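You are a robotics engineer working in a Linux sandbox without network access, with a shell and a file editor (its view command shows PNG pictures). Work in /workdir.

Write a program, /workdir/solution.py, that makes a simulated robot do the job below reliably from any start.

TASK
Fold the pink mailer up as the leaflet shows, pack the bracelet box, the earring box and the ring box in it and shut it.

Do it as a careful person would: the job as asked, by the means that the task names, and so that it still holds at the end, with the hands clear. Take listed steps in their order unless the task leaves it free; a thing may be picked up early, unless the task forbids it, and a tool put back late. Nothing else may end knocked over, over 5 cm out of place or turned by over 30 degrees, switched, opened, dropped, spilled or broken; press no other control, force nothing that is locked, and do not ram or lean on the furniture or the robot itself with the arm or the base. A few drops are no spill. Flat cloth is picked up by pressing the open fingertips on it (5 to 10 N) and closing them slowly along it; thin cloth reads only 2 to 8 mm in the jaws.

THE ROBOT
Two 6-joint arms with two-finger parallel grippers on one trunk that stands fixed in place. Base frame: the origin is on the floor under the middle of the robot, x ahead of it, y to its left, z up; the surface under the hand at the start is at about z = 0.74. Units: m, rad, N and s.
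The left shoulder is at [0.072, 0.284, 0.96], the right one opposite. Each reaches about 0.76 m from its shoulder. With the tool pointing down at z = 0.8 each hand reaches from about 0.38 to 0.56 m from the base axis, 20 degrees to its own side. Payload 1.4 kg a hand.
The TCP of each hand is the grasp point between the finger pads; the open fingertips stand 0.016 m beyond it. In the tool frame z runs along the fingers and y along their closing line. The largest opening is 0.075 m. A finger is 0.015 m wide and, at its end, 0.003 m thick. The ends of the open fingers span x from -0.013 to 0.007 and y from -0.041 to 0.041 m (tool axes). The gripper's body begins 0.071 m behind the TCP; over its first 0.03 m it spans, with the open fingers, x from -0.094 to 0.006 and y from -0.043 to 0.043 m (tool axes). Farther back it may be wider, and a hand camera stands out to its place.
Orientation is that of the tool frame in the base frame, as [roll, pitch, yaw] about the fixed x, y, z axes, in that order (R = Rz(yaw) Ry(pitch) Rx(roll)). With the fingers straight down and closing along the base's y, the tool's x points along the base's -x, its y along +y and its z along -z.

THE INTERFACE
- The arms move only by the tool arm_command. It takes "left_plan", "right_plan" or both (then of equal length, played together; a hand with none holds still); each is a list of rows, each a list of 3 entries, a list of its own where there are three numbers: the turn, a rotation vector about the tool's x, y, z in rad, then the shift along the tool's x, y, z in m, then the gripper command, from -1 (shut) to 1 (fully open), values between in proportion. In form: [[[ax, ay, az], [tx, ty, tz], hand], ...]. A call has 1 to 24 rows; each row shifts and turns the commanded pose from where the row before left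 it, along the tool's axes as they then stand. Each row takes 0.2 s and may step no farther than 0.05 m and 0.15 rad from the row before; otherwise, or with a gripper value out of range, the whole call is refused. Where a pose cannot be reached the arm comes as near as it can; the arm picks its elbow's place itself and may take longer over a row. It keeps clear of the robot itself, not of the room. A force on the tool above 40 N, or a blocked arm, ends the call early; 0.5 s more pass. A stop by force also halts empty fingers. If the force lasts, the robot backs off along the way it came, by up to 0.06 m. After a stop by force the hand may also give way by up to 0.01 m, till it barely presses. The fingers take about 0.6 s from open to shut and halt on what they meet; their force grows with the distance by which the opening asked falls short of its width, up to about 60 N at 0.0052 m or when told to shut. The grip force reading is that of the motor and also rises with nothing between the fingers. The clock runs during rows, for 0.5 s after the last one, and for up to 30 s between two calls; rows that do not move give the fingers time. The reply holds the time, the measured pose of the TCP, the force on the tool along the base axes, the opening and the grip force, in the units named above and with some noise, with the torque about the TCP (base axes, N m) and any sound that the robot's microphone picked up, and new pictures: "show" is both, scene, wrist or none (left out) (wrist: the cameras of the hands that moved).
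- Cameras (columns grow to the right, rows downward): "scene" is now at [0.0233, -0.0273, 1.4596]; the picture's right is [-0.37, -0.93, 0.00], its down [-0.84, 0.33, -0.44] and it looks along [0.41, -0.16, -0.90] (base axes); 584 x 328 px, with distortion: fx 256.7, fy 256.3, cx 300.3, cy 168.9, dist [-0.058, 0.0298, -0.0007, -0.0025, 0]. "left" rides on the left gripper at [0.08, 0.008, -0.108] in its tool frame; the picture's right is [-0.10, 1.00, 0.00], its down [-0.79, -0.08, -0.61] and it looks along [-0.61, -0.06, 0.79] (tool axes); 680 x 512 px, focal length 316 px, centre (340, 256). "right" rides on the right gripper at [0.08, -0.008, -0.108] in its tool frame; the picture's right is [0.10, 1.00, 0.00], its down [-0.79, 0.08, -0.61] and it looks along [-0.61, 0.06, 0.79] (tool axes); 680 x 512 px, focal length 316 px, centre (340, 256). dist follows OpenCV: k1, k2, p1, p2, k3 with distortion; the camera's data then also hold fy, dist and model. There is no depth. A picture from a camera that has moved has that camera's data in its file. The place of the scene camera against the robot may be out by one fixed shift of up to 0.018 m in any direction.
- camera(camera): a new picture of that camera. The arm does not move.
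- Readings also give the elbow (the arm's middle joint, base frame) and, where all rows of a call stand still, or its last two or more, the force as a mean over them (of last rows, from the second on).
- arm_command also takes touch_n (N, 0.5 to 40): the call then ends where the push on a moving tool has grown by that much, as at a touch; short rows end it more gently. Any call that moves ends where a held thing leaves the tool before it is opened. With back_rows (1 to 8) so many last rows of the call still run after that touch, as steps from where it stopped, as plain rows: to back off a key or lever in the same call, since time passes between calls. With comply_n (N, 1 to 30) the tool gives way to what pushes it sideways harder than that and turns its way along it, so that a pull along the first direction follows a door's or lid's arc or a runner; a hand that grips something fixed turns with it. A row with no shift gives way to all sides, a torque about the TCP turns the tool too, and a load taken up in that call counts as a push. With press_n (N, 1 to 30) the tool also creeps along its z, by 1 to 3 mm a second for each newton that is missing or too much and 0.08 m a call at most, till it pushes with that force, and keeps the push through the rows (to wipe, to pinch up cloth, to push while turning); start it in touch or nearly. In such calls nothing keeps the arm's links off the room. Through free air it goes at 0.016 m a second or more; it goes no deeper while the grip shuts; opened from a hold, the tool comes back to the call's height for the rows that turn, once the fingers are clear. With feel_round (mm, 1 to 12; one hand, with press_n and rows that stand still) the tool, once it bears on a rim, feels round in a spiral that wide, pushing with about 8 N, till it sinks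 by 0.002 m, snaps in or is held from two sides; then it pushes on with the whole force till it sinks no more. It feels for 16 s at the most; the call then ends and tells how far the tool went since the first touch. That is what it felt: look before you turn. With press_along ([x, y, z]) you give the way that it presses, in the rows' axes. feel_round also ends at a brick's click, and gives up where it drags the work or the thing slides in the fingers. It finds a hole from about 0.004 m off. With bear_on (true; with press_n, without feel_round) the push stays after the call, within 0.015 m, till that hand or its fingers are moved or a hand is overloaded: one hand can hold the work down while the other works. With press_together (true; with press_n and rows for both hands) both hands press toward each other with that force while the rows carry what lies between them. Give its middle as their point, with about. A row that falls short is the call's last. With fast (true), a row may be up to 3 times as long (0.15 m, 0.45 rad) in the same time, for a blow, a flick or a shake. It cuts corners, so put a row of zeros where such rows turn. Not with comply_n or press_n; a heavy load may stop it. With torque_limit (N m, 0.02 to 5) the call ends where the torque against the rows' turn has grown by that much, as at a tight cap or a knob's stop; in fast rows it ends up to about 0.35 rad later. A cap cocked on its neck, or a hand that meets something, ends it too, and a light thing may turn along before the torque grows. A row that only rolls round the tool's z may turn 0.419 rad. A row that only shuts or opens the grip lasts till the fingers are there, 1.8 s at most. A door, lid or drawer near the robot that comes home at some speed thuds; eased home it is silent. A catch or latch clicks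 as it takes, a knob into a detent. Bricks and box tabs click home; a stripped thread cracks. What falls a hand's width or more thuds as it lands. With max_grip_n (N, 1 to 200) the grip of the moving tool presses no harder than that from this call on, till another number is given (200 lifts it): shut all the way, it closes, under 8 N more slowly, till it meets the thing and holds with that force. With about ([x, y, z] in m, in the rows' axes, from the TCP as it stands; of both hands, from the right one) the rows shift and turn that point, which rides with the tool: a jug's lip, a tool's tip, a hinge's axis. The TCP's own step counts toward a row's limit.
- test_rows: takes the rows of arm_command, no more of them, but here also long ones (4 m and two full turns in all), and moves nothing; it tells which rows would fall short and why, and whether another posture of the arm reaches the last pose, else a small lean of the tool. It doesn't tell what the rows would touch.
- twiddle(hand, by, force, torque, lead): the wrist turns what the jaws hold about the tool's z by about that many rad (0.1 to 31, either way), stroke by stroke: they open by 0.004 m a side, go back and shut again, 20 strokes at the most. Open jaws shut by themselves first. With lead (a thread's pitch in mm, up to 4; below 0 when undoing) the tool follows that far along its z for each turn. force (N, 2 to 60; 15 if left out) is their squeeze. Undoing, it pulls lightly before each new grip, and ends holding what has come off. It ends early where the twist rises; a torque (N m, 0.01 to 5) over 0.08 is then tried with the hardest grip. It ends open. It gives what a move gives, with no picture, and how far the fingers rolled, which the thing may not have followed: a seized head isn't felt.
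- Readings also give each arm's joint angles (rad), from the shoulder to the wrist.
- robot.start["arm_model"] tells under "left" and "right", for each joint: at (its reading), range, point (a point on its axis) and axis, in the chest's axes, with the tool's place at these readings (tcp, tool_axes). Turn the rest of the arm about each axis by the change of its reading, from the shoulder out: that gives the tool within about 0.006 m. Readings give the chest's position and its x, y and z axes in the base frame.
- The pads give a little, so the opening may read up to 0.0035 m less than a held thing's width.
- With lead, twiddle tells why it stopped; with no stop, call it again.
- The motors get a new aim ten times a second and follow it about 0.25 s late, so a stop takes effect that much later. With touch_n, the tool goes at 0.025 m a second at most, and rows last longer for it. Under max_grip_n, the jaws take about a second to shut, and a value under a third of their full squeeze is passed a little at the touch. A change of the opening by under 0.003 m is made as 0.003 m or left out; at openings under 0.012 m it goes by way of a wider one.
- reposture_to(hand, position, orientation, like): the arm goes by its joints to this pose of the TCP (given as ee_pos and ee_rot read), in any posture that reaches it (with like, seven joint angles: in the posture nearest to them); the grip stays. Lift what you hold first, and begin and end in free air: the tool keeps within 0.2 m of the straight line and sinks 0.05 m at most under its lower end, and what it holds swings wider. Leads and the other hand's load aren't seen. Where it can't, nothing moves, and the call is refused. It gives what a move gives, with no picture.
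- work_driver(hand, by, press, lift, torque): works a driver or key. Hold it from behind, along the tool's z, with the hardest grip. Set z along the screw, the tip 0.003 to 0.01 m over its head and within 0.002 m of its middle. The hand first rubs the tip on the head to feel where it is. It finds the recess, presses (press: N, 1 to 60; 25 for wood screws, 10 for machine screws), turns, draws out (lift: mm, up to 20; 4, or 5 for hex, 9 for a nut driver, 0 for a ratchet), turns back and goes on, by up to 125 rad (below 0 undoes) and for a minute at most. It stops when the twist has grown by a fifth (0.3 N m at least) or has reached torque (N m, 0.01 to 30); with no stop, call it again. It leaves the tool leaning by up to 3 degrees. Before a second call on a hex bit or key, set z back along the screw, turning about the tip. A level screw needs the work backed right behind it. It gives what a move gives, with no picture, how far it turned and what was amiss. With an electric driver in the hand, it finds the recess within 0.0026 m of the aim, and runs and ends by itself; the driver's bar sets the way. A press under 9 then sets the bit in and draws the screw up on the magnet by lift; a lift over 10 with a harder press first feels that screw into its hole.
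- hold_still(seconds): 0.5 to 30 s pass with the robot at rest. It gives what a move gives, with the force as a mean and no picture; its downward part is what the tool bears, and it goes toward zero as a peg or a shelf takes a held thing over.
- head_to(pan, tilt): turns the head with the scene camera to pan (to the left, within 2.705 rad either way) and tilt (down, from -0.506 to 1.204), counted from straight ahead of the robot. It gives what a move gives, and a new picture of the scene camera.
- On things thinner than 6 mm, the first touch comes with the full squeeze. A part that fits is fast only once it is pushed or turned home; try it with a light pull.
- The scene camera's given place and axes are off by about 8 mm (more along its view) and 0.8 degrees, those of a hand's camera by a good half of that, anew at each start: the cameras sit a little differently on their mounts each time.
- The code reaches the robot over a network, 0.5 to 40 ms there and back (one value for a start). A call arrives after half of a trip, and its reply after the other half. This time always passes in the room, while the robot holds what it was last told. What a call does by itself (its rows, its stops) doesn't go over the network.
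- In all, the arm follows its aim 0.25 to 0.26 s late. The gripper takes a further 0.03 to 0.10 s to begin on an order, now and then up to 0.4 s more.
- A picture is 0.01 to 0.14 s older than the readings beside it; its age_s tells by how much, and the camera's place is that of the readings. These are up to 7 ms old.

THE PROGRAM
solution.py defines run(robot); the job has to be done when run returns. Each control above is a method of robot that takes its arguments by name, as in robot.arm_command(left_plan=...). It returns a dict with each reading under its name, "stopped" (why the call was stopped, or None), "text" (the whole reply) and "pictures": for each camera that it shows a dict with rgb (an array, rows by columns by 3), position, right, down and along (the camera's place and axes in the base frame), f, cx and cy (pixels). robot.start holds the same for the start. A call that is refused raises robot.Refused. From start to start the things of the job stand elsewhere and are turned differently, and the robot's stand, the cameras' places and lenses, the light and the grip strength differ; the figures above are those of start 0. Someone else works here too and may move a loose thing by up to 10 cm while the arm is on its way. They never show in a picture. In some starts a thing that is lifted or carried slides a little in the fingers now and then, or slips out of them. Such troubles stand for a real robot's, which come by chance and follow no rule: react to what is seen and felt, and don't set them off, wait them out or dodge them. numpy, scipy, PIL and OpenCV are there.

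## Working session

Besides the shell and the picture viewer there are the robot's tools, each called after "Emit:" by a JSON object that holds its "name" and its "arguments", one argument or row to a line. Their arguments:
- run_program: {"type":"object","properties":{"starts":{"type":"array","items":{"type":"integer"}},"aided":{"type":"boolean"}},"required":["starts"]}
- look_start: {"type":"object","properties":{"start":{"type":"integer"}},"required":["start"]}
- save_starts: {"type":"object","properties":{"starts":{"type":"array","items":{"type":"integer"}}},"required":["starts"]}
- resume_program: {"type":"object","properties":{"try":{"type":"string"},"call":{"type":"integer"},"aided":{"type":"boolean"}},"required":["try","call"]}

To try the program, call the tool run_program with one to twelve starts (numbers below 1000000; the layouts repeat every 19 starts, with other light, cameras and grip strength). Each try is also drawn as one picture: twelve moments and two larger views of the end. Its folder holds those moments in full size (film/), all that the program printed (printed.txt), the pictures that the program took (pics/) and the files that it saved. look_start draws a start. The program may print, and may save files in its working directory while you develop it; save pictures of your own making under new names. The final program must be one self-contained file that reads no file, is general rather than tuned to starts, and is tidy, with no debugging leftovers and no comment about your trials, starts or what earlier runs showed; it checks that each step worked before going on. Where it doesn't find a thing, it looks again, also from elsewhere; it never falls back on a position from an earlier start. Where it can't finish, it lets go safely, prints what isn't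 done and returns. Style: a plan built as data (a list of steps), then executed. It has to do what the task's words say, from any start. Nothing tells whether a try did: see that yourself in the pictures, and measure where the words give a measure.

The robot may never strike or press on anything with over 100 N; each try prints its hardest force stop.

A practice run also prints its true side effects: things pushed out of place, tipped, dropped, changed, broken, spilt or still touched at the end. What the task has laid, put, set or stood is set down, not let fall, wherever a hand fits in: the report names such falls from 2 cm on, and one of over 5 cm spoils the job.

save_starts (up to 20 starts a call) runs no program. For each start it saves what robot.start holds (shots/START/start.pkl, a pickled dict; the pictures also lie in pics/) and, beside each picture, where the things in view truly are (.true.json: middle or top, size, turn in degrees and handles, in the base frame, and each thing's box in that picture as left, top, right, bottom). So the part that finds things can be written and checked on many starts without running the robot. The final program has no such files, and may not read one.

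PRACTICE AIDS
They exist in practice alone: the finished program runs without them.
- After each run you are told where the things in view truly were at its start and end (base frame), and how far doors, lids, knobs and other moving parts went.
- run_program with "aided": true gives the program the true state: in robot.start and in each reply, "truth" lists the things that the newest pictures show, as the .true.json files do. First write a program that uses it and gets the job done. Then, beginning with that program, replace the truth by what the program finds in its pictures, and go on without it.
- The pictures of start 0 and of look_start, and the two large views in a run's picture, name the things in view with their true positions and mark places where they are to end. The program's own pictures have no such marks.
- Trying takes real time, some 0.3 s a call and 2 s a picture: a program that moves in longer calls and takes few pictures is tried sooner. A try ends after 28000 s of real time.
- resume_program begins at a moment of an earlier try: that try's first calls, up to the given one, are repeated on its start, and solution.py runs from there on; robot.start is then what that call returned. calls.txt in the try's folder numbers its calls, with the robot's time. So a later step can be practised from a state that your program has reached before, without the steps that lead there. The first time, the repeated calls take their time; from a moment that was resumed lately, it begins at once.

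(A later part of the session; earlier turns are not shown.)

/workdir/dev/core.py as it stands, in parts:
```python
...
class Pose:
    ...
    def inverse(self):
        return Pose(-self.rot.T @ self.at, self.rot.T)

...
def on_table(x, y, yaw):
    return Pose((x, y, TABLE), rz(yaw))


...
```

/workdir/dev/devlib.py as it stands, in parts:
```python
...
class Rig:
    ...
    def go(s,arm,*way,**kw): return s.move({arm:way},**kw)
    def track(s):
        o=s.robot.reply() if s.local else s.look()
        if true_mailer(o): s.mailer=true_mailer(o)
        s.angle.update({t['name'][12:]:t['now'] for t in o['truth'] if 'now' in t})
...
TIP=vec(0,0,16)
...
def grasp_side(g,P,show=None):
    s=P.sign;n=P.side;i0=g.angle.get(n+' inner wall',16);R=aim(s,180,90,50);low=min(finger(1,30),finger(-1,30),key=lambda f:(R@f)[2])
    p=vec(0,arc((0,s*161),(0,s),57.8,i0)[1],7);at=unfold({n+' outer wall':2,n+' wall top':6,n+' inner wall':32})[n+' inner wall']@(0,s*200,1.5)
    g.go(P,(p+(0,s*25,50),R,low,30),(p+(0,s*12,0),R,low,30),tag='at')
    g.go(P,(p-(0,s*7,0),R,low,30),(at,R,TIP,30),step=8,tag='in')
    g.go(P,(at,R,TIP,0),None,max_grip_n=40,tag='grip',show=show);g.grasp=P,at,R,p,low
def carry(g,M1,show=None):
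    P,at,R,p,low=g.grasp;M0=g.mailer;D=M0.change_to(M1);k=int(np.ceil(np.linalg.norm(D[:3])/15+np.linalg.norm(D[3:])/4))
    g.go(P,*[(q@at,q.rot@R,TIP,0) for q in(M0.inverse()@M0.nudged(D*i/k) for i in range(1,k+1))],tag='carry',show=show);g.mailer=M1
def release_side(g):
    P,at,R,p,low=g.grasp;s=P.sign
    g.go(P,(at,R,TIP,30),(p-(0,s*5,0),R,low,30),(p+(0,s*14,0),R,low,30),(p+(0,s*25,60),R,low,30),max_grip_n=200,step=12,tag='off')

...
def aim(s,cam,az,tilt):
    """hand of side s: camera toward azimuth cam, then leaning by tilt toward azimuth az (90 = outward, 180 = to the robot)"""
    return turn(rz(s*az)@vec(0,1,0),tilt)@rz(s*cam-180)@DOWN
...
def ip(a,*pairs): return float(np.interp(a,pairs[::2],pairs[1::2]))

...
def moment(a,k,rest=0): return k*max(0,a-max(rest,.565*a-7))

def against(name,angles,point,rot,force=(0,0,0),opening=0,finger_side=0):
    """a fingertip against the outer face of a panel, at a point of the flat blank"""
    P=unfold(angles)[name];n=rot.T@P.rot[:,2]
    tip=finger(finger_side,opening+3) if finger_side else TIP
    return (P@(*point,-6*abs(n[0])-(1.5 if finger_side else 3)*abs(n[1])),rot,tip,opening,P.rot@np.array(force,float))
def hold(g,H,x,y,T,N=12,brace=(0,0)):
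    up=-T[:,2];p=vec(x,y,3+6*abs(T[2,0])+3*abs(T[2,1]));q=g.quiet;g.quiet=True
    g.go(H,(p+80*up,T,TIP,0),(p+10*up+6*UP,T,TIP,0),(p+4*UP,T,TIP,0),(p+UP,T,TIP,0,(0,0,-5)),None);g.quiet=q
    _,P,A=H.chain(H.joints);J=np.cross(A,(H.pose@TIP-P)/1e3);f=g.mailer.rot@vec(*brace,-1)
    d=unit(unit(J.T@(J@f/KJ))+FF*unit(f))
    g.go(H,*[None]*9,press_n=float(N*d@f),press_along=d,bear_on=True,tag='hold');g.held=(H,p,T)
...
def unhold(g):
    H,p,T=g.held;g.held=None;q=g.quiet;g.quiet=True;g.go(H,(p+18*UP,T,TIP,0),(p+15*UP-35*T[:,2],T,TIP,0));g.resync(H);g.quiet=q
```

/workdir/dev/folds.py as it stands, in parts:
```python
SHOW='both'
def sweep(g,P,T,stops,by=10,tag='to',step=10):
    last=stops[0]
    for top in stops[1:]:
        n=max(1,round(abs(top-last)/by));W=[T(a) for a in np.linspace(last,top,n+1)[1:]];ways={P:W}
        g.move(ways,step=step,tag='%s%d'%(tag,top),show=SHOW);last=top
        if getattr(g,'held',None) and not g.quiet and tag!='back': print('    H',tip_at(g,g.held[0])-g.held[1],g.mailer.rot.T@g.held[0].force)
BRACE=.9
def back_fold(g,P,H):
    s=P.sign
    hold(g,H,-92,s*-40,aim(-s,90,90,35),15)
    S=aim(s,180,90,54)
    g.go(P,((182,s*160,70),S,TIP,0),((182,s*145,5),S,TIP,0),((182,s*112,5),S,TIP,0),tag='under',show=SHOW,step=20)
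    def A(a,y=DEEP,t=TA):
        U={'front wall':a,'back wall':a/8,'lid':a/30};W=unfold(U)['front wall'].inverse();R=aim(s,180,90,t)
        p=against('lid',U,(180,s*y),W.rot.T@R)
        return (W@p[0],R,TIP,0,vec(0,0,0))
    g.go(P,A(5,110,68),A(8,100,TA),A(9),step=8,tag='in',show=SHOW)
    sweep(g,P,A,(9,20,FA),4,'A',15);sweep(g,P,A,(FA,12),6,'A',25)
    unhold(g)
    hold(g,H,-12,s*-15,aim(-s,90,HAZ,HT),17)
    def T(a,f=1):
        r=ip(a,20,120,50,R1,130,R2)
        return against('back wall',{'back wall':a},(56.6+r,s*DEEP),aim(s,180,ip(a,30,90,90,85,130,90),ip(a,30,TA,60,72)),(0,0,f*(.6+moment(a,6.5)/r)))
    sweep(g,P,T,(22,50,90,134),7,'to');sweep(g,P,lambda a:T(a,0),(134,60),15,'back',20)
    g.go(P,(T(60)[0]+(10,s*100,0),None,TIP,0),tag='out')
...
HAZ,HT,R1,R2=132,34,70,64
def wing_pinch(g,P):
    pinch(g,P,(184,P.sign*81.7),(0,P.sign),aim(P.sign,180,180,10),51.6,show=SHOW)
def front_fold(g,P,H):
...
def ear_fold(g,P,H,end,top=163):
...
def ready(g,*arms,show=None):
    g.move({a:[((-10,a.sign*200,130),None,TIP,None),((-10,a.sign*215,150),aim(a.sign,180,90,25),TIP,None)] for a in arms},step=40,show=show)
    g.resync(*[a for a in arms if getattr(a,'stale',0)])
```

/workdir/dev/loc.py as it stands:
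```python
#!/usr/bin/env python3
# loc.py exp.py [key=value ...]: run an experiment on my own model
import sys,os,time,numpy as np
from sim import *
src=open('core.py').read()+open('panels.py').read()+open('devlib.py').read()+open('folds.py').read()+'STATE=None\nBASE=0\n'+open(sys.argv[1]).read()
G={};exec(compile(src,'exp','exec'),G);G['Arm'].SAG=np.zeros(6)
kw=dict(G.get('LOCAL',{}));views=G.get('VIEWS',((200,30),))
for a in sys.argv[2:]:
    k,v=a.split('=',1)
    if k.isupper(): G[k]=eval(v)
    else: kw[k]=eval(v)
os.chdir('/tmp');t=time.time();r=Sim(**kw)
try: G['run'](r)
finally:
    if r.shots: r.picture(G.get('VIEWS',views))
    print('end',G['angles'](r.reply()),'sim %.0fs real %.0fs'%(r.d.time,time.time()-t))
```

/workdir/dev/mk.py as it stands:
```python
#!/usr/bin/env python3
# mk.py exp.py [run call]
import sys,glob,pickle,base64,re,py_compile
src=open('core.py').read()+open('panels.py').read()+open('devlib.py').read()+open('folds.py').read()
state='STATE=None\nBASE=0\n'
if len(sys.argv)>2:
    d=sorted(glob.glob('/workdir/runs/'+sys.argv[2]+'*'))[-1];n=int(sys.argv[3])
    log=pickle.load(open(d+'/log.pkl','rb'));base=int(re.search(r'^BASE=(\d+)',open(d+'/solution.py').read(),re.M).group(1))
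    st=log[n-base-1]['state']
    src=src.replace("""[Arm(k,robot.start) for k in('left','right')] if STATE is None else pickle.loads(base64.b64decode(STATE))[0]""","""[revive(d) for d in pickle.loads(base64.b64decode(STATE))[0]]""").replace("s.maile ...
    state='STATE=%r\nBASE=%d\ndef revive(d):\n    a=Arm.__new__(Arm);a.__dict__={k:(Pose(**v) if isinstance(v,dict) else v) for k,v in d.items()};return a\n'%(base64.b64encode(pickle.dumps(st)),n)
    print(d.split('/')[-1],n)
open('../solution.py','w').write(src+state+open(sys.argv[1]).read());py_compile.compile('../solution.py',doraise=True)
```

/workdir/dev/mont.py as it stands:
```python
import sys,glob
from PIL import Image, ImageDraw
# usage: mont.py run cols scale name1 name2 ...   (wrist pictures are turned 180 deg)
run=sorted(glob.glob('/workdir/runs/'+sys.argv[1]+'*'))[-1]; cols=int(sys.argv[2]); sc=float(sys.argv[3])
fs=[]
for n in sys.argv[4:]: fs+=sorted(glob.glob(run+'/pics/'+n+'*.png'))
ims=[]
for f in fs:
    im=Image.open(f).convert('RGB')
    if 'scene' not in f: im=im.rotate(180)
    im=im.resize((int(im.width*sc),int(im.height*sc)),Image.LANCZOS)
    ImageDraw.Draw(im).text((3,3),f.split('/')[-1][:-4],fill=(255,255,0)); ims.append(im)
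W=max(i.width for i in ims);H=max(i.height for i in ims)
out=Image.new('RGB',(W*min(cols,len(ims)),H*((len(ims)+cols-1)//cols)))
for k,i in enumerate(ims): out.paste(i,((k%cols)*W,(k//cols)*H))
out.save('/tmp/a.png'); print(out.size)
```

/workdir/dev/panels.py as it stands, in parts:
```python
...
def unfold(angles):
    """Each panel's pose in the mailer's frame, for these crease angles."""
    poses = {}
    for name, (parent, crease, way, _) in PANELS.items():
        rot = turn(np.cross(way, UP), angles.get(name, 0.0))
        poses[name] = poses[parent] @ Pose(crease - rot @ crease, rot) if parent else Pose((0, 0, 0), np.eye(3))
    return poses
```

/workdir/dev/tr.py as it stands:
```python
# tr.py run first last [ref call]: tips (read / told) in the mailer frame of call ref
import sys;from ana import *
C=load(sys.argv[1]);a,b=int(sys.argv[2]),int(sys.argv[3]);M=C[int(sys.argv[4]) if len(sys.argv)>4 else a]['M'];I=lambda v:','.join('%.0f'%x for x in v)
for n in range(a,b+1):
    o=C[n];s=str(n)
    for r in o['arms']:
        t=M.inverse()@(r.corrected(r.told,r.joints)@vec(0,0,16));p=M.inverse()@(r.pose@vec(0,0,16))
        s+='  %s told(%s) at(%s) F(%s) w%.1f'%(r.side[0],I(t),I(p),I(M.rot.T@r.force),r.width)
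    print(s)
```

Emit:
{"name": "resume_program", "arguments": {
  "try": "039_start13",
  "call": 146,
  "aided": true
}}

```text
start 13: the program ran to its end; ended at 340 s after 40 calls; force stops 0; side effects: none; picture: runs/040_start13/film.png
truly, at the start (base frame, m): pink mailer middle [0.421, 0.005, 0.741], turned -97.0 degrees; bracelet box middle [0.419, -0.299, 0.749], turned 132.0 degrees; pink mailer inside top [0.425, 0.005, 0.743], turned -97.0 degrees; earring box middle [0.318, -0.262, 0.749], turned -94.0 degrees; ring box middle [0.395, 0.36, 0.75], turned -80.0 degrees; pink mailer left front ear middle [0.35, 0.129, 0.741], turned to -0.0 degrees (shut 90.0, open 0.0); pink mailer right wall top middle [0.403, -0.152, 0.741], turned to 0.0 degrees (shut 90.0, open 0.0); pink mailer right inner wall middle [0.399, -0.185, 0.741], turned to 0.0 degrees (shut 90.0, open 0.0); pink mailer right outer wall middle [0.407, -0.118, 0.741], turned to -0.0 degrees (shut 90.0, open 0.0); pink mailer right front ear middle [0.323, -0.099, 0.741], turned to -0.0 degrees (shut 90.0, open 0.0); pink mailer front wall middle [0.335, 0.015, 0.741], turned to 0.0 degrees (shut 90.0, open 0.0); pink mailer left outer wall middle [0.436, 0.128, 0.741], turned to -0.0 degrees (shut 90.0, open 0.0); pink mailer left wall top middle [0.44, 0.162, 0.741], turned to 0.0 degrees (shut 90.0, open 0.0); pink mailer right back ear middle [0.493, -0.119, 0.741], turned to 0.0 degrees (shut 90.0, open 0.0); pink mailer left inner wall middle [0.444, 0.195, 0.741], turned to 0.0 degrees (shut 90.0, open 0.0); pink mailer left back ear middle [0.52, 0.109, 0.741], turned to 0.0 degrees (shut 90.0, open 0.0)
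truly, at the end (base frame, m): pink mailer middle [0.406, -0.011, 0.758], turned -86.0 degrees; bracelet box middle [0.419, -0.299, 0.749], turned 132.0 degrees; pink mailer inside top [0.41, -0.01, 0.758], turned -86.0 degrees; earring box middle [0.318, -0.271, 0.749], turned -106.0 degrees; ring box middle [0.395, 0.36, 0.75], turned -80.0 degrees; pink mailer right front ear middle [0.357, -0.129, 0.804], turned to -1.3 degrees (shut 90.0, open 0.0); pink mailer left inner wall middle [0.396, 0.179, 0.768], turned to 18.8 degrees (shut 90.0, open 0.0); pink mailer right inner wall middle [0.422, -0.199, 0.768], turned to 19.8 degrees (shut 90.0, open 0.0); pink mailer right wall top middle [0.417, -0.168, 0.758], turned to 0.5 degrees (shut 90.0, open 0.0); pink mailer left front ear middle [0.341, 0.1, 0.804], turned to -1.3 degrees (shut 90.0, open 0.0); pink mailer left wall top middle [0.395, 0.147, 0.758], turned to 0.5 degrees (shut 90.0, open 0.0); pink mailer right outer wall middle [0.415, -0.134, 0.758], turned to 0.0 degrees (shut 90.0, open 0.0); pink mailer left outer wall middle [0.398, 0.113, 0.758], turned to 0.0 degrees (shut 90.0, open 0.0); pink mailer left back ear middle [0.481, 0.11, 0.742], turned to 0.3 degrees (shut 90.0, open 0.0); pink mailer right back ear middle [0.497, -0.12, 0.742], turned to 0.7 degrees (shut 90.0, open 0.0); pink mailer front wall middle [0.349, -0.014, 0.805], turned to 67.9 degrees (shut 90.0, open 0.0)
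truly, parts that move: pink mailer left front ear turns from 90 (shut) to 0 (open) degrees: -0 at the start, -1.3 to 0.2 on the way, -1.3 at the end; pink mailer right wall top turns from 90 (shut) to 0 (open) degrees: 0 at the start, 0 to 0.7 on the way, 0.5 at the end; pink mailer right inner wall turns from 90 (shut) to 0 (open) degrees: 0 at the start, 0 to 20 on the way, 19.8 at the end; pink mailer right outer wall turns from 90 (shut) to 0 (open) degrees: -0 at the start, -0 to 0.7 on the way, 0 at the end; pink mailer right front ear turns from 90 (shut) to 0 (open) degrees: -0 at the start, -1.3 to 0.4 on the way, -1.3 at the end; pink mailer front wall turns from 90 (shut) to 0 (open) degrees: 0 at the start, 0 to 135.1 on the way, 67.9 at the end; pink mailer left outer wall turns from 90 (shut) to 0 (open) degrees: -0 at the start, -0 to 2.4 on the way, 0 at the end; pink mailer left wall top turns from 90 (shut) to 0 (open) degrees: 0 at the start, 0 to 6.6 on the way, 0.5 at the end
147 look Li=20 Ri=20 Rw=17 M332,-11,742 -10 t0
149 hold l(-96,44,6) e(-4,4,-2) F(0,4,20) w0   
150 under r(184,-112,5) e(2,0,0) F(-4,-2,3) w0 Li=20 Rw=24 M332,-10,742 -9 t1  
151 in r(180,-63,36) e(2,-1,0) F(1,-4,3) w0 Li=20 Rw=26 b=2 f=9 M336,-5,750 -6 t9  
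152 A20 r(167,-62,79) e(0,0,-3) F(5,-1,-5) w0 Li=20 Rw=26 b=6 f=18 lid=2 M334,-4,759 -6 t18  
    H [-2.3  3.6 -0.7] [-2.7  6.9 17.8]
153 A58 r(62,-61,205) e(1,1,-3) F(6,0,-4) w0 Li=20 Rw=19 b=7 f=61 lid=3 M312,2,791 -3 t61  
    H [-0.9  4.2 -0.6] [-0.7  6.5 19.4]
154 A12 r(176,-60,49) e(0,2,1) F(-5,-1,4) w0 Li=20 Rw=19 f=15 M340,0,757 -3 t15  
    H [-0.8  4.1 -0.6] [-1.1  5.9 18.3]
158 hold l(-12,18,5) e(0,3,-3) F(-7,5,18) w0   
159 to50 r(105,-59,49) e(-2,3,-1) F(2,0,-6) w0 Ri=20 Rw=20 b=22 f=21 M343,0,741 -3 t0  
    H [-0.1  3.1 -2.1] [-4.7  3.6 19.9]
160 to90 r(48,-59,69) e(-16,3,0) F(-1,-1,-1) w0 Ri=20 Rw=18 b=14 f=21 M343,0,741 -3 t0  
    H [-0.   3.1 -2.1] [-5.   4.3 21.1]
161 to134 r(-1,-62,48) e(-19,0,-5) F(2,-2,2) w0 Ri=20 b=14 f=21 M343,0,741 -3 t0  
    H [-0.   3.1 -2. ] [-5.5  2.9 21.2]
162 back60 r(98,-61,58) e(0,1,1) F(-3,0,4) w0 Ri=20 Rw=18 b=14 f=21 M343,0,741 -3 t0  
163 out r(107,-162,57) e(-1,0,0) F(-4,3,3) w0   
167 look Li=20 Ri=20 M343,0,742 -3 t0
174 look Li=19 Ri=20 f=21 M395,-5,756 -2 t15
186 look Li=19 Ri=20 f=68 M406,-11,758 4 t17
```

```bash
cd /workdir/dev; ls ../runs/040_start13/pics/*.png | xargs -n1 basename | tr '\n' ' ' | cut -c1-600; python3 tr.py 040 153 160 147; ls ../runs/040_start13/film
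```

```text
187_scene.png 188_scene.png 191_right.png 191_scene.png 192_right.png 192_scene.png 193_right.png 193_scene.png 194_right.png 194_scene.png 195_right.png 195_scene.png 200_right.png 200_scene.png 201_right.png 201_scene.png 202_right.png 202_scene.png 203_right.png 203_scene.png 208_scene.png 215_scene.png 218_right.png 218_scene.png 219_right.png 219_scene.png 220_right.png 220_scene.png 221_right.png 221_scene.png 222_right.png 222_scene.png 227_scene.png 
153  l told(-99,48,2) at(-93,44,6) F(-1,6,19) w0.0  r told(61,-62,207) at(62,-61,205) F(6,-0,-4) w0.0
154  l told(-99,48,2) at(-93,44,6) F(-1,6,18) w0.0  r told(175,-62,49) at(176,-60,49) F(-5,-1,4) w0.0
155  l told(-92,60,50) at(-92,62,47) F(-1,-2,-4) w0.0  r told(175,-62,49) at(176,-60,49) F(-4,-1,3) w0.0
156  l told(-92,62,47) at(-92,62,47) F(-1,0,-0) w0.0  r told(175,-62,49) at(176,-60,49) F(-2,0,4) w0.0
157  l told(-24,24,-3) at(-13,18,8) F(-4,4,15) w0.0  r told(175,-62,49) at(177,-61,48) F(-2,-1,2) w0.0
158  l told(-24,24,-3) at(-12,18,5) F(-7,5,18) w0.0  r told(175,-62,49) at(178,-61,47) F(-2,-2,1) w0.0
159  l told(-24,24,-3) at(-12,18,4) F(-5,4,20) w0.0  r told(100,-60,55) at(105,-59,49) F(2,0,-6) w0.0
160  l told(-24,24,-3) at(-12,18,4) F(-5,4,21) w0.0  r told(49,-61,70) at(48,-59,69) F(-1,-1,-1) w0.0
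00_226s.png
01_256s.png
02_256s.png
03_269s.png
04_276s.png
05_289s.png
06_292s.png
07_302s.png
08_325s.png
09_328s.png
10_332s.png
11_340s.png
```

```bash
cd /workdir/dev; python3 mont.py 040 3 0.6 192_right 195_right 200_right 192_scene 195_scene 200_scene
```

```text
(1224, 614)
```

View /tmp/a.png

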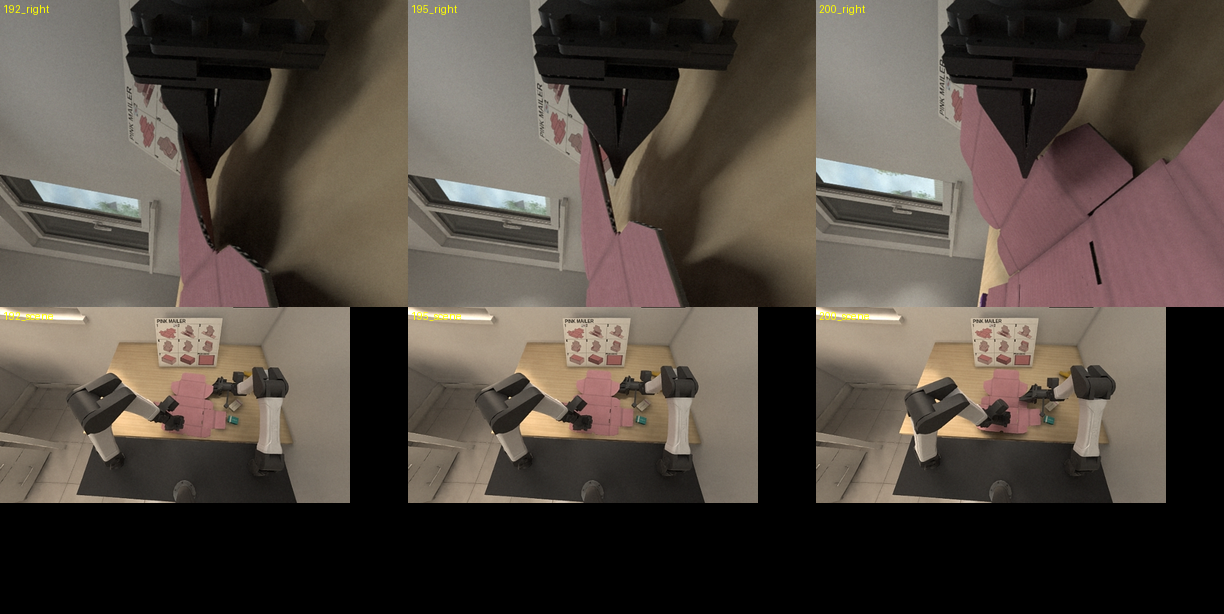

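```bash
cd /workdir/dev; python3 - <<'E'
s=open('folds.py').read()
i=s.index('def back_fold');j=s.index('def wing_pinch')
s=s[:i]+'''def under_lid(g,P,deep):
    s=P.sign;S=aim(s,180,90,54)
    g.go(P,((182,s*160,70),S,TIP,0),((182,s*145,5),S,TIP,0),((182,s*112,5),S,TIP,0),tag='under',step=20)
    g.go(P,((181,s*110,22),aim(s,180,90,68),TIP,0),((180,s*100,34),aim(s,180,90,80),TIP,0),((179,s*deep,36),None,TIP,0),step=8,tag='in',show=SHOW)
def front_crease(g,P,H):
    s=P.sign
    hold(g,H,-92,s*-40,aim(-s,90,90,35),15)
    under_lid(g,P,75)
    def A(a):
        U={'front wall':a,'back wall':a/8,'lid':a/30};W=unfold(U)['front wall'].inverse();R=aim(s,180,90,80)
        return (W@against('lid',U,(180,s*ip(a,9,75,30,65)),W.rot.T@R)[0],R,TIP,0)
    sweep(g,P,A,(9,58),4,'A',15);sweep(g,P,A,(58,9),6,'A',25)
    unhold(g)
    g.go(P,((180,s*100,22),aim(s,180,90,68),TIP,0),((182,s*150,20),None,TIP,0),tag='out')
def back_fold(g,P,H):
    s=P.sign
    hold(g,H,-12,s*-15,aim(-s,90,132,34),17)
    under_lid(g,P,62)
    def T(a,f=1):
        r=ip(a,20,125,60,75,130,64)
        return against('back wall',{'back wall':a},(56.6+r,s*62),aim(s,180,ip(a,30,90,90,85,130,90),ip(a,30,80,60,72)),(0,0,f*(.6+moment(a,6.5)/r)))
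    sweep(g,P,T,(18,50,90,134),7,'to');sweep(g,P,lambda a:T(a,0),(134,60),15,'back',20)
    g.go(P,(T(60)[0]+(10,s*100,0),None,TIP,0),tag='out');unhold(g)
'''+s[j:]
open('folds.py','w').write(s)
E
cat > e22.py <<'E'
LOCAL=dict(mailer=(330,0,-10),rest={'right lid wing':17,'right inner wall':18,'left inner wall':18});VIEWS=((250,15),)
def run(robot):
    g=Rig(robot);L,R=g.arms;g.track()
    front_crease(g,R,L);g.track();back_fold(g,R,L);g.quiet=True;ready(g,L,R);g.track()
    if g.angle.get('back wall',68)<40 and g.local: return
    grasp_side(g,L);carry(g,on_table(400,0,0));release_side(g);ready(g,L);g.track()
    front_fold(g,R,L);unhold(g);ready(g,L,R);g.angle.update({'front wall':67,'back wall':68});g.track()
E
./loc.py e22.py | ./flt 130 | grep -v "^ H" | sed 's/Li=18 Ri=18//';./mk.py e22.py 039 146
```

```text
2 hold l(-93,43,6) e(-1,3,-1) F(-1,5,19)  Rw=17 M330,-0,740 -10 t0 Lm0~fw:9 Lp0~fw:12
3 under r(184,-115,4) e(2,-3,-1) F(3,-2,0)  Rw=26 M331,-1,740 -10 t0 Lm0~fw:11 Lp0~fw:13 Rp0~rlw:3 Rp1~rlw:3
4 in r(182,-77,37) e(3,-2,1) F(1,-3,2)  Rw=26 b=6 f=6 lid=4 M332,-0,746 -9 t6 Lm0~fw:11 Lp0~fw:13 Rp0~rlw:2 Rp1~rlw:1 R
5 A58 r(64,-66,206) e(3,-1,-1) F(5,0,-3)  Rw=17 b=22 f=49 lid=10 M317,5,784 -7 t50 Lm0~fw:10 Lp0~fw:11 Rp0~lid:0 Rp0~rl
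6 A9 r(176,-74,36) e(-1,1,0) F(-3,0,2) Li=18 Ri=15 Rt=-3 Rw=19 b=4 f=9 lid=-2 M335,3,749 -7 t9 Lm0~fw:10 Lp0~fw:8 Rp0~lid:0 Rp0~rl
9 out r(182,-151,20) e(0,-1,0) F(-4,1,2)  Rw=17 b=2 f=21 lid=-2 M333,2,740 -8 t0 Lm0~fw:9 Lp0~fw:6 Rcam~riw:0 Rp1~rlw:1
11 hold l(-14,18,6) e(-2,3,-1) F(-6,5,22)  Rw=17 b=2 f=21 lid=-2 M333,1,740 -8 t0 
12 under r(183,-114,4) e(1,-2,-1) F(4,-1,-1)  Rw=23 b=3 f=21 lid=-2 M334,1,740 -8 t0 Rp1~rlw:3
13 in r(182,-65,37) e(3,-3,1) F(1,-3,2)  Rw=28 b=17 f=21 lid=8 M334,1,740 -8 t0 Rp0~rlw:5 Rp1~rlw:3 Rp2~rlw:9
14 to50 r(126,-65,70) e(7,-3,7) F(7,-1,-2)  Rw=17 b=47 f=21 lid=15 M335,1,740 -8 t0 Rbody~rlw:4 Rp1~rlw:4 Rp2~rlw:2
15 to90 r(62,-62,78) e(-2,0,7) F(7,-2,1)  Rw=14 b=91 f=21 lid=13 M335,1,740 -8 t0 Rbody~rlw:10 Rm0~lid:7 Rp1~lid:3 Rp1~
16 to134 r(22,-62,57) e(4,0,4) F(8,-3,10)  Rw=14 b=135 f=21 lid=-32 tuck=-14 M335,1,740 -8 t0 Lbody~lid:2 Lwrist2~tf:4 
17 back60 r(101,-62,63) e(0,0,1) F(-3,0,3)  Rw=17 b=73 f=21 lid=-9 tuck=-6 M335,1,740 -8 t0 Lbody~lid:1 Lwrist2~tf:8 Rb
18 out r(112,-163,63) e(0,-1,0) F(-4,2,2)  Rw=14 b=67 f=21 lid=-12 tuck=-7 M335,1,740 -8 t0 
end  Rw=14 b=67 f=66 lid=-12 tuck=-7 M404,-10,740 5 t0 sim 84s real 16s
039_start13 146
```

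Emit:
{"name": "resume_program", "arguments": {
  "try": "039_start13",
  "call": 146,
  "aided": true
}}

```text
start 13: the program ran to its end; ended at 346 s after 43 calls; force stops 0; side effects: none; picture: runs/041_start13/film.png
truly, at the start (base frame, m): pink mailer middle [0.421, 0.005, 0.741], turned -97.0 degrees; bracelet box middle [0.419, -0.299, 0.749], turned 132.0 degrees; pink mailer inside top [0.425, 0.005, 0.743], turned -97.0 degrees; earring box middle [0.318, -0.262, 0.749], turned -94.0 degrees; ring box middle [0.395, 0.36, 0.75], turned -80.0 degrees; pink mailer left front ear middle [0.35, 0.129, 0.741], turned to -0.0 degrees (shut 90.0, open 0.0); pink mailer right wall top middle [0.403, -0.152, 0.741], turned to 0.0 degrees (shut 90.0, open 0.0); pink mailer right inner wall middle [0.399, -0.185, 0.741], turned to 0.0 degrees (shut 90.0, open 0.0); pink mailer right outer wall middle [0.407, -0.118, 0.741], turned to -0.0 degrees (shut 90.0, open 0.0); pink mailer right front ear middle [0.323, -0.099, 0.741], turned to -0.0 degrees (shut 90.0, open 0.0); pink mailer front wall middle [0.335, 0.015, 0.741], turned to 0.0 degrees (shut 90.0, open 0.0); pink mailer left outer wall middle [0.436, 0.128, 0.741], turned to -0.0 degrees (shut 90.0, open 0.0); pink mailer left wall top middle [0.44, 0.162, 0.741], turned to 0.0 degrees (shut 90.0, open 0.0); pink mailer right back ear middle [0.493, -0.119, 0.741], turned to 0.0 degrees (shut 90.0, open 0.0); pink mailer left inner wall middle [0.444, 0.195, 0.741], turned to 0.0 degrees (shut 90.0, open 0.0); pink mailer left back ear middle [0.52, 0.109, 0.741], turned to 0.0 degrees (shut 90.0, open 0.0)
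truly, at the end (base frame, m): pink mailer middle [0.408, -0.015, 0.741], turned -85.0 degrees; bracelet box middle [0.419, -0.299, 0.749], turned 132.0 degrees; pink mailer inside top [0.412, -0.014, 0.743], turned -85.0 degrees; earring box middle [0.319, -0.278, 0.749], turned -103.0 degrees; ring box middle [0.395, 0.36, 0.75], turned -80.0 degrees; pink mailer left inner wall middle [0.392, 0.174, 0.752], turned to 19.8 degrees (shut 90.0, open 0.0); pink mailer right inner wall middle [0.423, -0.203, 0.752], turned to 20.3 degrees (shut 90.0, open 0.0); pink mailer right front ear middle [0.349, -0.135, 0.768], turned to -1.4 degrees (shut 90.0, open 0.0); pink mailer left lid wing middle [0.511, 0.099, 0.843], turned to 0.3 degrees (shut 90.0, open 0.0); pink mailer right wall top middle [0.421, -0.172, 0.742], turned to 0.9 degrees (shut 90.0, open 0.0); pink mailer left wall top middle [0.395, 0.143, 0.742], turned to 1.1 degrees (shut 90.0, open 0.0); pink mailer left back ear middle [0.466, 0.105, 0.768], turned to -0.6 degrees (shut 90.0, open 0.0); pink mailer left front ear middle [0.33, 0.094, 0.768], turned to -1.4 degrees (shut 90.0, open 0.0); pink mailer right outer wall middle [0.418, -0.138, 0.742], turned to 0.0 degrees (shut 90.0, open 0.0); pink mailer right lid wing middle [0.523, -0.109, 0.847], turned to 18.8 degrees (shut 90.0, open 0.0); pink mailer left outer wall middle [0.397, 0.109, 0.742], turned to 0.0 degrees (shut 90.0, open 0.0)
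truly, parts that move: pink mailer left front ear turns from 90 (shut) to 0 (open) degrees: -0 at the start, -1.4 to 0.2 on the way, -1.4 at the end; pink mailer right wall top turns from 90 (shut) to 0 (open) degrees: 0 at the start, 0 to 1.5 on the way, 0.9 at the end; pink mailer right inner wall turns from 90 (shut) to 0 (open) degrees: 0 at the start, 0 to 21.2 on the way, 20.3 at the end; pink mailer right outer wall turns from 90 (shut) to 0 (open) degrees: -0 at the start, -0 to 2.5 on the way, 0 at the end; pink mailer right front ear turns from 90 (shut) to 0 (open) degrees: -0 at the start, -1.4 to 0.3 on the way, -1.4 at the end; pink mailer front wall turns from 90 (shut) to 0 (open) degrees: 0 at the start, 0 to 135.2 on the way, 67.7 at the end; pink mailer left outer wall turns from 90 (shut) to 0 (open) degrees: -0 at the start, -0 to 2.2 on the way, 0 at the end; pink mailer left wall top turns from 90 (shut) to 0 (open) degrees: 0 at the start, 0 to 6 on the way, 1.1 at the end
147 look Li=20 Ri=20 Rw=17 M332,-11,742 -10 t0
149 hold l(-96,44,5) e(-4,4,-2) F(-2,5,23) w0   
150 under r(183,-112,5) e(1,0,0) F(2,-2,0) w0   
151 in r(179,-75,37) e(0,0,1) F(2,-2,0) w0 Li=20 Rw=26 b=2 f=9 M332,-9,750 -9 t9  
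152 A58 r(63,-65,204) e(2,0,-3) F(5,-2,-4) w0 Li=20 Rw=20 b=8 f=59 lid=3 M312,0,791 -5 t60  
    H [-1.5  4.2 -0.5] [-0.7  6.3 20.4]
153 A9 r(179,-74,36) e(1,1,0) F(-5,0,5) w0 Li=20 Rw=19 f=15 M338,-2,756 -4 t15  
    H [-1.3  4.1 -0.5] [-0.4  6.  18.7]
156 out r(182,-149,19) e(0,1,-1) F(-6,1,3) w0   
157 look Li=20 Rw=20 f=20 M345,-47,746 -11 t3
159 hold l(-15,19,4) e(-3,4,-4) F(-7,6,24) w0   
160 under r(181,-112,3) e(-1,0,-2) F(6,-3,-3) w0   
161 in r(183,-63,30) e(4,-1,-6) F(7,-2,-8) w0 Ro=2 Rw=27 b=14 f=20 lid=6 M355,-45,741 -6 t0  
162 to50 r(119,-61,65) e(0,1,1) F(8,0,-6) w0 Ro=2 Rw=19 b=60 f=20 lid=4 M355,-45,741 -6 t0  
    H [ 3.1  4.  -2.3] [-4.5  3.2 20.2]
163 to90 r(56,-60,70) e(-8,2,-1) F(5,0,-4) w0 Rw=19 b=109 f=20 M355,-45,741 -6 t0  
    H [ 3.1  3.9 -2.3] [-4.6  4.4 19.7]
164 to134 r(24,-62,51) e(6,0,-2) F(11,-5,4) w0 Lbe=-12 Rbe=-12 Rw=19 b=141 f=20 lid=-35 M354,-45,741 -6 t0 the left forearm leant on something, up to 5 N 
    H [ 3.6  4.5 -2.6] [-7.9  4.4 23.6]
165 back60 r(100,-61,63) e(-1,1,1) F(-5,1,3) w0 Lbe=-8 Rbe=-8 Rw=19 b=138 f=20 lid=-32 M355,-45,741 -6 t0 the left forearm leant on something, up to 11 N 
166 out r(112,-161,64) e(0,1,2) F(-3,4,3) w0  the left forearm leant on something, up to 10 N 
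167  l(-31,34,34) e(-6,4,-17) F(3,-3,-3) w0  the left forearm leant on something, up to 10 N 
170 look Li=20 Ri=21 Rw=19 M355,-45,742 -6 t0
177 look Li=20 Ri=21 M399,-10,741 -1 t0
189 look Li=20 Ri=20 Rw=19 M408,-15,741 5 t0
```

```bash
cd /workdir/dev; python3 - <<'E'
s=open('folds.py').read()
s=s.replace("""sweep(g,P,A,(58,9),6,'A',25)
    unhold(g)
    g.go(P,((180,s*100,22),aim(s,180,90,68),TIP,0),((182,s*150,20),None,TIP,0),tag='out')
""","""sweep(g,P,A,(58,9),6,'A',25)
    g.go(P,((180,s*100,22),aim(s,180,90,68),TIP,0),((182,s*150,20),None,TIP,0),tag='out');unhold(g)
""")
s=s.replace("sweep(g,P,T,(18,50,90,134),7,'to');sweep(g,P,lambda a:T(a,0),(134,60),15,'back',20)","sweep(g,P,T,(18,50,90,124),7,'to');sweep(g,P,lambda a:T(a,0),(124,60),15,'back',20)")
open('folds.py','w').write(s)
E
cat > e23.py <<'E'
LOCAL=dict(mailer=(408,-15,5),rest={'right lid wing':18,'back wall':68,'lid':-13,'front wall':68,'right inner wall':20,'left inner wall':20});VIEWS=((235,35),)
def run(robot):
    g=Rig(robot);L,R=g.arms;g.angle={'back wall':68,'lid':-13,'front wall':68};g.track()
    for P,H in((R,L),(L,R)):
        hold(g,H,0,H.sign*45,aim(H.sign,100,95,27))
        for end,top in(('back',148),('front',160)):
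            ear_fold(g,P,H,end,top);g.quiet=True;ready(g,P);g.quiet=False
        unhold(g);g.quiet=True;ready(g,H);g.quiet=False;g.track()
E
./loc.py e23.py | ./flt 200 | grep -v "^ H" | sed 's/Li=20 //;s/Ri=20 //;s/Rw=18 //;s/lid=-13//';./mk.py e23.py 041 189
```

```text
2 hold l(-2,48,6) e(-2,3,-1) F(1,0,13) b=66 f=68 lid=-15 M408,-15,740 5 t0 
3 at r(87,-126,16) e(1,0,-1) F(5,-1,-2) Rbe=4 b=67 f=68 lid=-15 M408,-15,740 5 t0 Rm1~rbe:5
4 to45 r(43,-124,30) e(2,1,2) F(5,-2,-1) Rbe=44 b=73 f=68 lid=-14 M408,-15,740 5 t0 Rm0~rbe:2 Rm1~rbe:1
5 to90 r(30,-98,35) e(5,-1,2) F(4,-3,-2) Rbe=89 b=73 f=68 lid=-14 M408,-15,740 5 t0 Rm0~rbe:2 Rm1~rbe:0 Rp0~rbe:2
6 to135 r(44,-68,33) e(9,-4,5) F(-4,-5,5) Rbe=139 b=67 f=68 lid=-15 M408,-15,740 5 t0 Rp0~rbe:4
7 to148 r(54,-64,31) e(12,-7,6) F(-5,-6,7) Rbe=149 b=56 f=68 lid=-15 M409,-15,740 5 t0 Rp0~rbe:5
8 back65 r(33,-115,32) e(1,-1,1) F(-3,0,2) Rbe=77 b=66 f=68 lid=-15 M409,-15,740 5 t0 Rp0~rbe:5
9 out r(32,-164,100) e(1,-1,-1) F(1,0,-1) Rbe=77 b=66 f=68 lid=-15 M409,-15,740 5 t0 
11 at r(-89,-135,15) e(-3,-9,-3) F(2,-7,-1) Rbe=77 Rfe=-3 b=66 f=69 lid=-15 M409,-15,740 5 t0 Rp1~rfe:6 Rp2~riw:14
12 to45 r(-47,-132,26) e(-7,-8,-2) F(-1,-7,0) Rbe=77 Rfe=14 Ri=24 b=66 f=72 lid=-15 M419,-13,740 11 t0 Rp1~rfe:5 Rp2~riw:8
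13 to90 r(-25,-104,28) e(0,-8,-4) F(3,-8,-1) Rbe=77 Rfe=62 b=66 f=76 lid=-15 M424,-10,740 14 t0 Rp0~rfe:7 Rp1~rfe:3 Rp2~riw:12
14 to135 r(-27,-72,27) e(6,-7,-1) F(3,-6,4) Rbe=77 Rfe=150 b=66 f=59 lid=-15 M423,-8,740 13 t0 Rm0~rfe:22 Rp0~rfe:9
15 to160 r(-37,-59,21) e(10,-6,0) F(8,-6,2) Rbe=77 Rfe=172 b=66 f=49 lid=-15 M422,-8,740 13 t0 Rm0~rfe:7
16 back65 r(-32,-114,31) e(0,0,1) F(-4,1,2) Rbe=77 Rfe=90 b=66 f=61 lid=-15 M422,-8,740 13 t0 Rm0~rfe:6
17 out r(-30,-164,99) e(0,0,0) F(0,0,-1) Rbe=77 Rfe=90 b=66 f=61 lid=-15 M422,-8,740 13 t0 
23 hold r(-2,-47,6) e(-2,-2,-1) F(2,0,12) Rbe=77 Rfe=90 b=66 f=61 lid=-15 M422,-8,740 13 t0 
24 at l(86,127,17) e(0,1,0) F(-3,1,3) Lbe=4 Rbe=77 Rfe=90 b=67 f=61 lid=-15 M423,-8,740 13 t0 Lp1~lbe:2 
25 to45 l(44,123,30) e(3,-2,2) F(4,0,-2) Lbe=44 Rbe=77 Rfe=90 b=73 f=61 lid=-14 M423,-8,740 13 t0 Lp0~lbe:2 Lp1~lbe:1 
26 to90 l(31,97,35) e(5,0,2) F(4,2,-2) Lbe=89 Rbe=77 Rfe=90 b=73 f=61 lid=-14 M423,-8,740 13 t0 Lm0~lbe:3 Lp0~lbe:2 Lp1~lbe:0 
27 to135 l(45,66,33) e(9,3,4) F(-3,6,5) Lbe=140 Rbe=77 Rfe=90 b=67 f=61 lid=-14 M423,-8,740 13 t0 Lm0~lbe:4 
28 to148 l(54,61,30) e(12,5,5) F(-3,7,7) Lbe=152 Rbe=77 Rfe=90 b=58 f=61 lid=-15 M423,-8,740 12 t0 Lm0~lbe:5 
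29 back65 l(33,114,32) e(0,1,1) F(-3,1,3) Lbe=79 Rbe=77 Rfe=90 b=66 f=61 lid=-15 M423,-8,740 12 t0 Lm0~lbe:5 
30 out l(31,164,99) e(0,0,-1) F(1,-1,-2) Lbe=79 Rbe=77 Rfe=90 b=66 f=61 lid=-15 M423,-8,740 12 t0 
32 at l(-93,135,10) e(-6,9,-4) F(-2,7,4) Lbe=79 Lfe=-7 Rbe=77 Rfe=90 b=66 f=62 lid=-15 M424,-9,740 13 t0 Lm1~lfe:10 
33 to45 l(-51,130,26) e(-7,5,-3) F(0,4,-1) Lbe=79 Lfe=19 Li=27 Lt=6 Rbe=77 Rfe=90 b=66 f=64 lid=-15 M434,-7,740 7 t0 Lm1~lfe:5 Lm2~liw:5 
34 to90 l(-32,105,29) e(-3,9,-6) F(0,8,-1) Lbe=79 Lfe=64 Rbe=77 Rfe=90 b=66 f=68 lid=-15 M438,-8,740 5 t0 Lm0~lfe:7 Lm1~lfe:2 Lm2~liw:5 
 IK miss left 2 [ 15.2 33.2 132.7 -4. 53.7 118. ]
 IK miss left 8 [ 16.6 33.6 132.4 -5. 54.1 118. ]
 IK miss left 13 [ 18.1 34.2 132.2 -6.5 54.6 118. ]
 IK miss left 19 [ 19.7 34.7 132.5 -8.3 55.2 118. ]
35 to135 l(-53,85,19) e(-16,20,-12) F(0,17,10) Lbe=79 Lfe=99 Rbe=77 Rfe=90 b=66 f=36 lid=-15 M440,-19,740 9 t0 Lm0~lfe:9 Lp0~lfe:25 
 IK miss left 24 [ 21.3 35.5 133.1 -10.7 55.8 118. ]
 IK miss left 29 [ 22.7 36.5 133.9 -13.3 56.3 118. ]
36 to160 l(-65,78,5) e(-15,25,-17) F(2,16,9) Lbe=79 Lfe=124 Li=16 Lt=-3 Rbe=77 Rfe=90 b=66 lid=-15 M440,-22,740 10 t0 Lm0~lfe:16 Lm2~liw:1 Lp0~lfe:11 
 IK miss left 20 [ 20.1 35.7 132.1 -9.1 55.3 118. ]
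 IK miss left 12 [ 17.7 34.6 131.8 -6.1 54.5 118. ]
 IK miss left 3 [ 15.3 33.6 132.4 -4.1 53.7 118. ]
37 back65 l(-37,114,33) e(-1,0,0) F(-3,0,3) Lbe=79 Lfe=63 Rbe=77 Rfe=90 b=66 f=12 lid=-15 M440,-22,740 10 t0 Lbody~liw:0 Lm0~lfe:15 Lm2~liw:0 Lp0~lfe:2 
38 out l(-34,164,101) e(0,0,-1) F(1,-1,-2) Lbe=79 Lfe=63 Rbe=77 Rfe=90 b=66 f=12 lid=-15 M440,-22,740 10 t0 
end Lbe=79 Lfe=63 Rbe=77 Rfe=90 b=66 f=12 lid=-15 M440,-22,740 10 t0 sim 79s real 15s
041_start13 189
```

Emit:
{"name": "resume_program", "arguments": {
  "try": "041_start13",
  "call": 189,
  "aided": true
}}

```text
start 13: the program ran to its end; ended at 431 s after 45 calls; force stops 0; side effects: none; picture: runs/042_start13/film.png
truly, at the start (base frame, m): pink mailer middle [0.421, 0.005, 0.741], turned -97.0 degrees; bracelet box middle [0.419, -0.299, 0.749], turned 132.0 degrees; pink mailer inside top [0.425, 0.005, 0.743], turned -97.0 degrees; earring box middle [0.318, -0.262, 0.749], turned -94.0 degrees; ring box middle [0.395, 0.36, 0.75], turned -80.0 degrees; pink mailer left front ear middle [0.35, 0.129, 0.741], turned to -0.0 degrees (shut 90.0, open 0.0); pink mailer right wall top middle [0.403, -0.152, 0.741], turned to 0.0 degrees (shut 90.0, open 0.0); pink mailer right inner wall middle [0.399, -0.185, 0.741], turned to 0.0 degrees (shut 90.0, open 0.0); pink mailer right outer wall middle [0.407, -0.118, 0.741], turned to -0.0 degrees (shut 90.0, open 0.0); pink mailer right front ear middle [0.323, -0.099, 0.741], turned to -0.0 degrees (shut 90.0, open 0.0); pink mailer front wall middle [0.335, 0.015, 0.741], turned to 0.0 degrees (shut 90.0, open 0.0); pink mailer left outer wall middle [0.436, 0.128, 0.741], turned to -0.0 degrees (shut 90.0, open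 0.0); pink mailer left wall top middle [0.44, 0.162, 0.741], turned to 0.0 degrees (shut 90.0, open 0.0); pink mailer right back ear middle [0.493, -0.119, 0.741], turned to 0.0 degrees (shut 90.0, open 0.0); pink mailer left inner wall middle [0.444, 0.195, 0.741], turned to 0.0 degrees (shut 90.0, open 0.0); pink mailer left back ear middle [0.52, 0.109, 0.741], turned to 0.0 degrees (shut 90.0, open 0.0)
truly, at the end (base frame, m): pink mailer middle [0.414, -0.015, 0.741], turned -88.0 degrees; bracelet box middle [0.417, -0.277, 0.749], turned 131.0 degrees; pink mailer inside top [0.418, -0.015, 0.743], turned -88.0 degrees; earring box middle [0.319, -0.278, 0.749], turned -103.0 degrees; ring box middle [0.395, 0.36, 0.75], turned -80.0 degrees; pink mailer right inner wall middle [0.421, -0.205, 0.752], turned to 19.4 degrees (shut 90.0, open 0.0); pink mailer left inner wall middle [0.407, 0.174, 0.753], turned to 19.6 degrees (shut 90.0, open 0.0); pink mailer right wall top middle [0.419, -0.173, 0.742], turned to 0.0 degrees (shut 90.0, open 0.0); pink mailer left wall top middle [0.408, 0.142, 0.742], turned to 1.0 degrees (shut 90.0, open 0.0); pink mailer left front ear middle [0.356, 0.073, 0.78], turned to 88.6 degrees (shut 90.0, open 0.0); pink mailer right lid wing middle [0.538, -0.114, 0.839], turned to 18.7 degrees (shut 90.0, open 0.0); pink mailer right back ear middle [0.468, -0.11, 0.779], turned to 73.2 degrees (shut 90.0, open 0.0); pink mailer right front ear middle [0.362, -0.108, 0.78], turned to 87.6 degrees (shut 90.0, open 0.0); pink mailer right outer wall middle [0.418, -0.139, 0.742], turned to 0.2 degrees (shut 90.0, open 0.0); pink mailer left outer wall middle [0.409, 0.109, 0.742], turned to 0.7 degrees (shut 90.0, open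 0.0); pink mailer left back ear middle [0.461, 0.083, 0.779], turned to 73.7 degrees (shut 90.0, open 0.0)
truly, parts that move: pink mailer left front ear turns from 90 (shut) to 0 (open) degrees: -0 at the start, -8 to 172 on the way, 88.6 at the end; pink mailer right wall top turns from 90 (shut) to 0 (open) degrees: 0 at the start, 0 to 1.5 on the way, 0 at the end; pink mailer right inner wall turns from 90 (shut) to 0 (open) degrees: 0 at the start, 0 to 21.2 on the way, 19.4 at the end; pink mailer right outer wall turns from 90 (shut) to 0 (open) degrees: -0 at the start, -0 to 2.5 on the way, 0.2 at the end; pink mailer right front ear turns from 90 (shut) to 0 (open) degrees: -0 at the start, -1.4 to 172 on the way, 87.6 at the end; pink mailer front wall turns from 90 (shut) to 0 (open) degrees: 0 at the start, 0 to 135.2 on the way, 52.2 at the end; pink mailer left outer wall turns from 90 (shut) to 0 (open) degrees: -0 at the start, -0 to 2.2 on the way, 0.7 at the end; pink mailer left wall top turns from 90 (shut) to 0 (open) degrees: 0 at the start, 0 to 6 on the way, 1 at the end
41 5 t0  
    H [-5.   3.9 -3. ] [-1.7  2.3 14.3]
204 to135 r(-41,-61,28) e(-8,3,-1) F(1,-1,0) w0 Rbe=73 Rfe=141 Ri=20 b=59 f=60 M408,-15,741 5 t0  
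    H [-5.   3.9 -3. ] [-1.2  2.5 15.4]
205 to160 r(-57,-50,18) e(-10,2,-3) F(4,-1,-2) w0 Li=20 Rbe=73 Rfe=172 b=59 f=56 M408,-15,741 5 t0  
    H [-5.   3.9 -3. ] [-1.2  3.3 14.8]
206 back65 r(-31,-112,34) e(1,2,3) F(-4,1,2) w0 Rbe=73 Rfe=88 Ri=20 b=59 f=56 M408,-15,741 5 t0  
207 out r(-30,-162,99) e(0,2,-1) F(2,-1,-3) w0 Li=20 Rfe=88 Ri=20 b=59 f=56 M408,-15,741 5 t0  
212 look Li=20 Rbe=73 Rfe=88 Ri=20 Rw=19 M408,-15,741 5 t0
214 hold r(-6,-48,3) e(-6,-3,-4) F(1,-1,15) w0   
215 at l(90,128,13) e(2,3,0) F(-1,5,3) w0 Li=20 Rbe=73 Rfe=88 b=59 f=56 M408,-15,741 4 t0  
216 to45 l(43,123,29) e(-1,-1,0) F(5,0,-5) w0 Lbe=44 Li=20 Rbe=73 Rfe=88 b=72 f=56 M408,-15,741 4 t0  
    H [-6.4 -3.1 -2.9] [ 0.7 -2.1 13.8]
217 to90 l(28,94,38) e(-2,-3,2) F(4,1,-3) w0 Lbe=90 Li=20 Rbe=73 Rfe=88 b=72 f=56 M408,-15,741 5 t0  
    H [-6.4 -3.1 -2.9] [ 1.  -1.8 15.6]
218 to135 l(40,61,34) e(1,-2,3) F(-4,3,4) w0 Lbe=134 Rbe=73 Rfe=88 b=63 f=56 M408,-15,741 5 t0  
    H [-6.4 -3.1 -2.9] [-0.3 -1.6 14.9]
219 to148 l(48,57,29) e(3,0,2) F(-3,3,3) w0 Lbe=146 Rbe=73 Rfe=88 b=59 f=56 lid=-13 M408,-15,741 5 t0  
    H [-6.4 -3.1 -2.9] [-1.3 -1.9 13.2]
220 back65 l(39,115,34) e(2,1,0) F(-5,0,2) w0 Lbe=74 Li=20 Rbe=73 Rfe=88 b=59 f=56 M408,-15,741 5 t0  
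221 out l(35,164,101) e(0,0,-2) F(0,0,-3) w0 Lbe=74 Li=20 Rbe=73 Rfe=88 b=59 f=56 M408,-15,741 5 t0  
223 at l(-95,132,8) e(-7,6,-3) F(-4,8,5) w0 Lfe=-8 Li=20 Rbe=73 Rfe=88 Ri=20 b=59 f=57 M408,-16,741 5 t0  
224 to45 l(-44,125,28) e(2,1,-2) F(3,3,-2) w0 Lbe=74 Lfe=36 Li=20 Rbe=73 Rfe=88 b=59 f=61 M414,-15,741 2 t0  
    H [-3.9 -2.8 -3. ] [-2.9 -3.9 14.7]
225 to90 l(-33,94,38) e(-1,-2,1) F(0,2,-4) w0 Lbe=74 Lfe=92 Li=20 Rbe=73 Rfe=88 b=59 f=61 M414,-15,741 2 t0  
    H [-3.9 -2.8 -3. ] [-2.1 -2.6 14.2]
226 to135 l(-47,62,32) e(-7,-2,0) F(1,1,3) w0 Lbe=74 Lfe=151 Li=20 Rbe=73 Rfe=88 b=59 f=56 M414,-15,741 2 t0  
    H [-3.9 -2.8 -3. ] [-2.4 -2.6 14.8]
227 to160 l(-59,51,22) e(-8,-2,0) F(1,2,5) w0 Lbe=74 Lfe=172 Rbe=73 Rfe=88 Ri=20 b=59 f=39 M414,-15,741 2 t0  
    H [-3.9 -2.8 -3. ] [-2.5 -1.7 15.3]
228 back65 l(-37,114,34) e(2,0,-1) F(-3,-1,3) w0 Lbe=74 Lfe=89 Li=20 Rbe=73 Rfe=88 b=59 f=52 M414,-15,741 2 t0  
229 out l(-37,165,102) e(0,1,-2) F(5,1,-3) w0 Lfe=89 Li=20 Rbe=73 Rfe=88 Ri=20 b=59 f=52 M414,-15,741 2 t0  
234 look Lbe=74 Lfe=89 Li=20 Rbe=73 Rfe=88 Ri=19 Rw=19 M414,-15,741 2 t0
```

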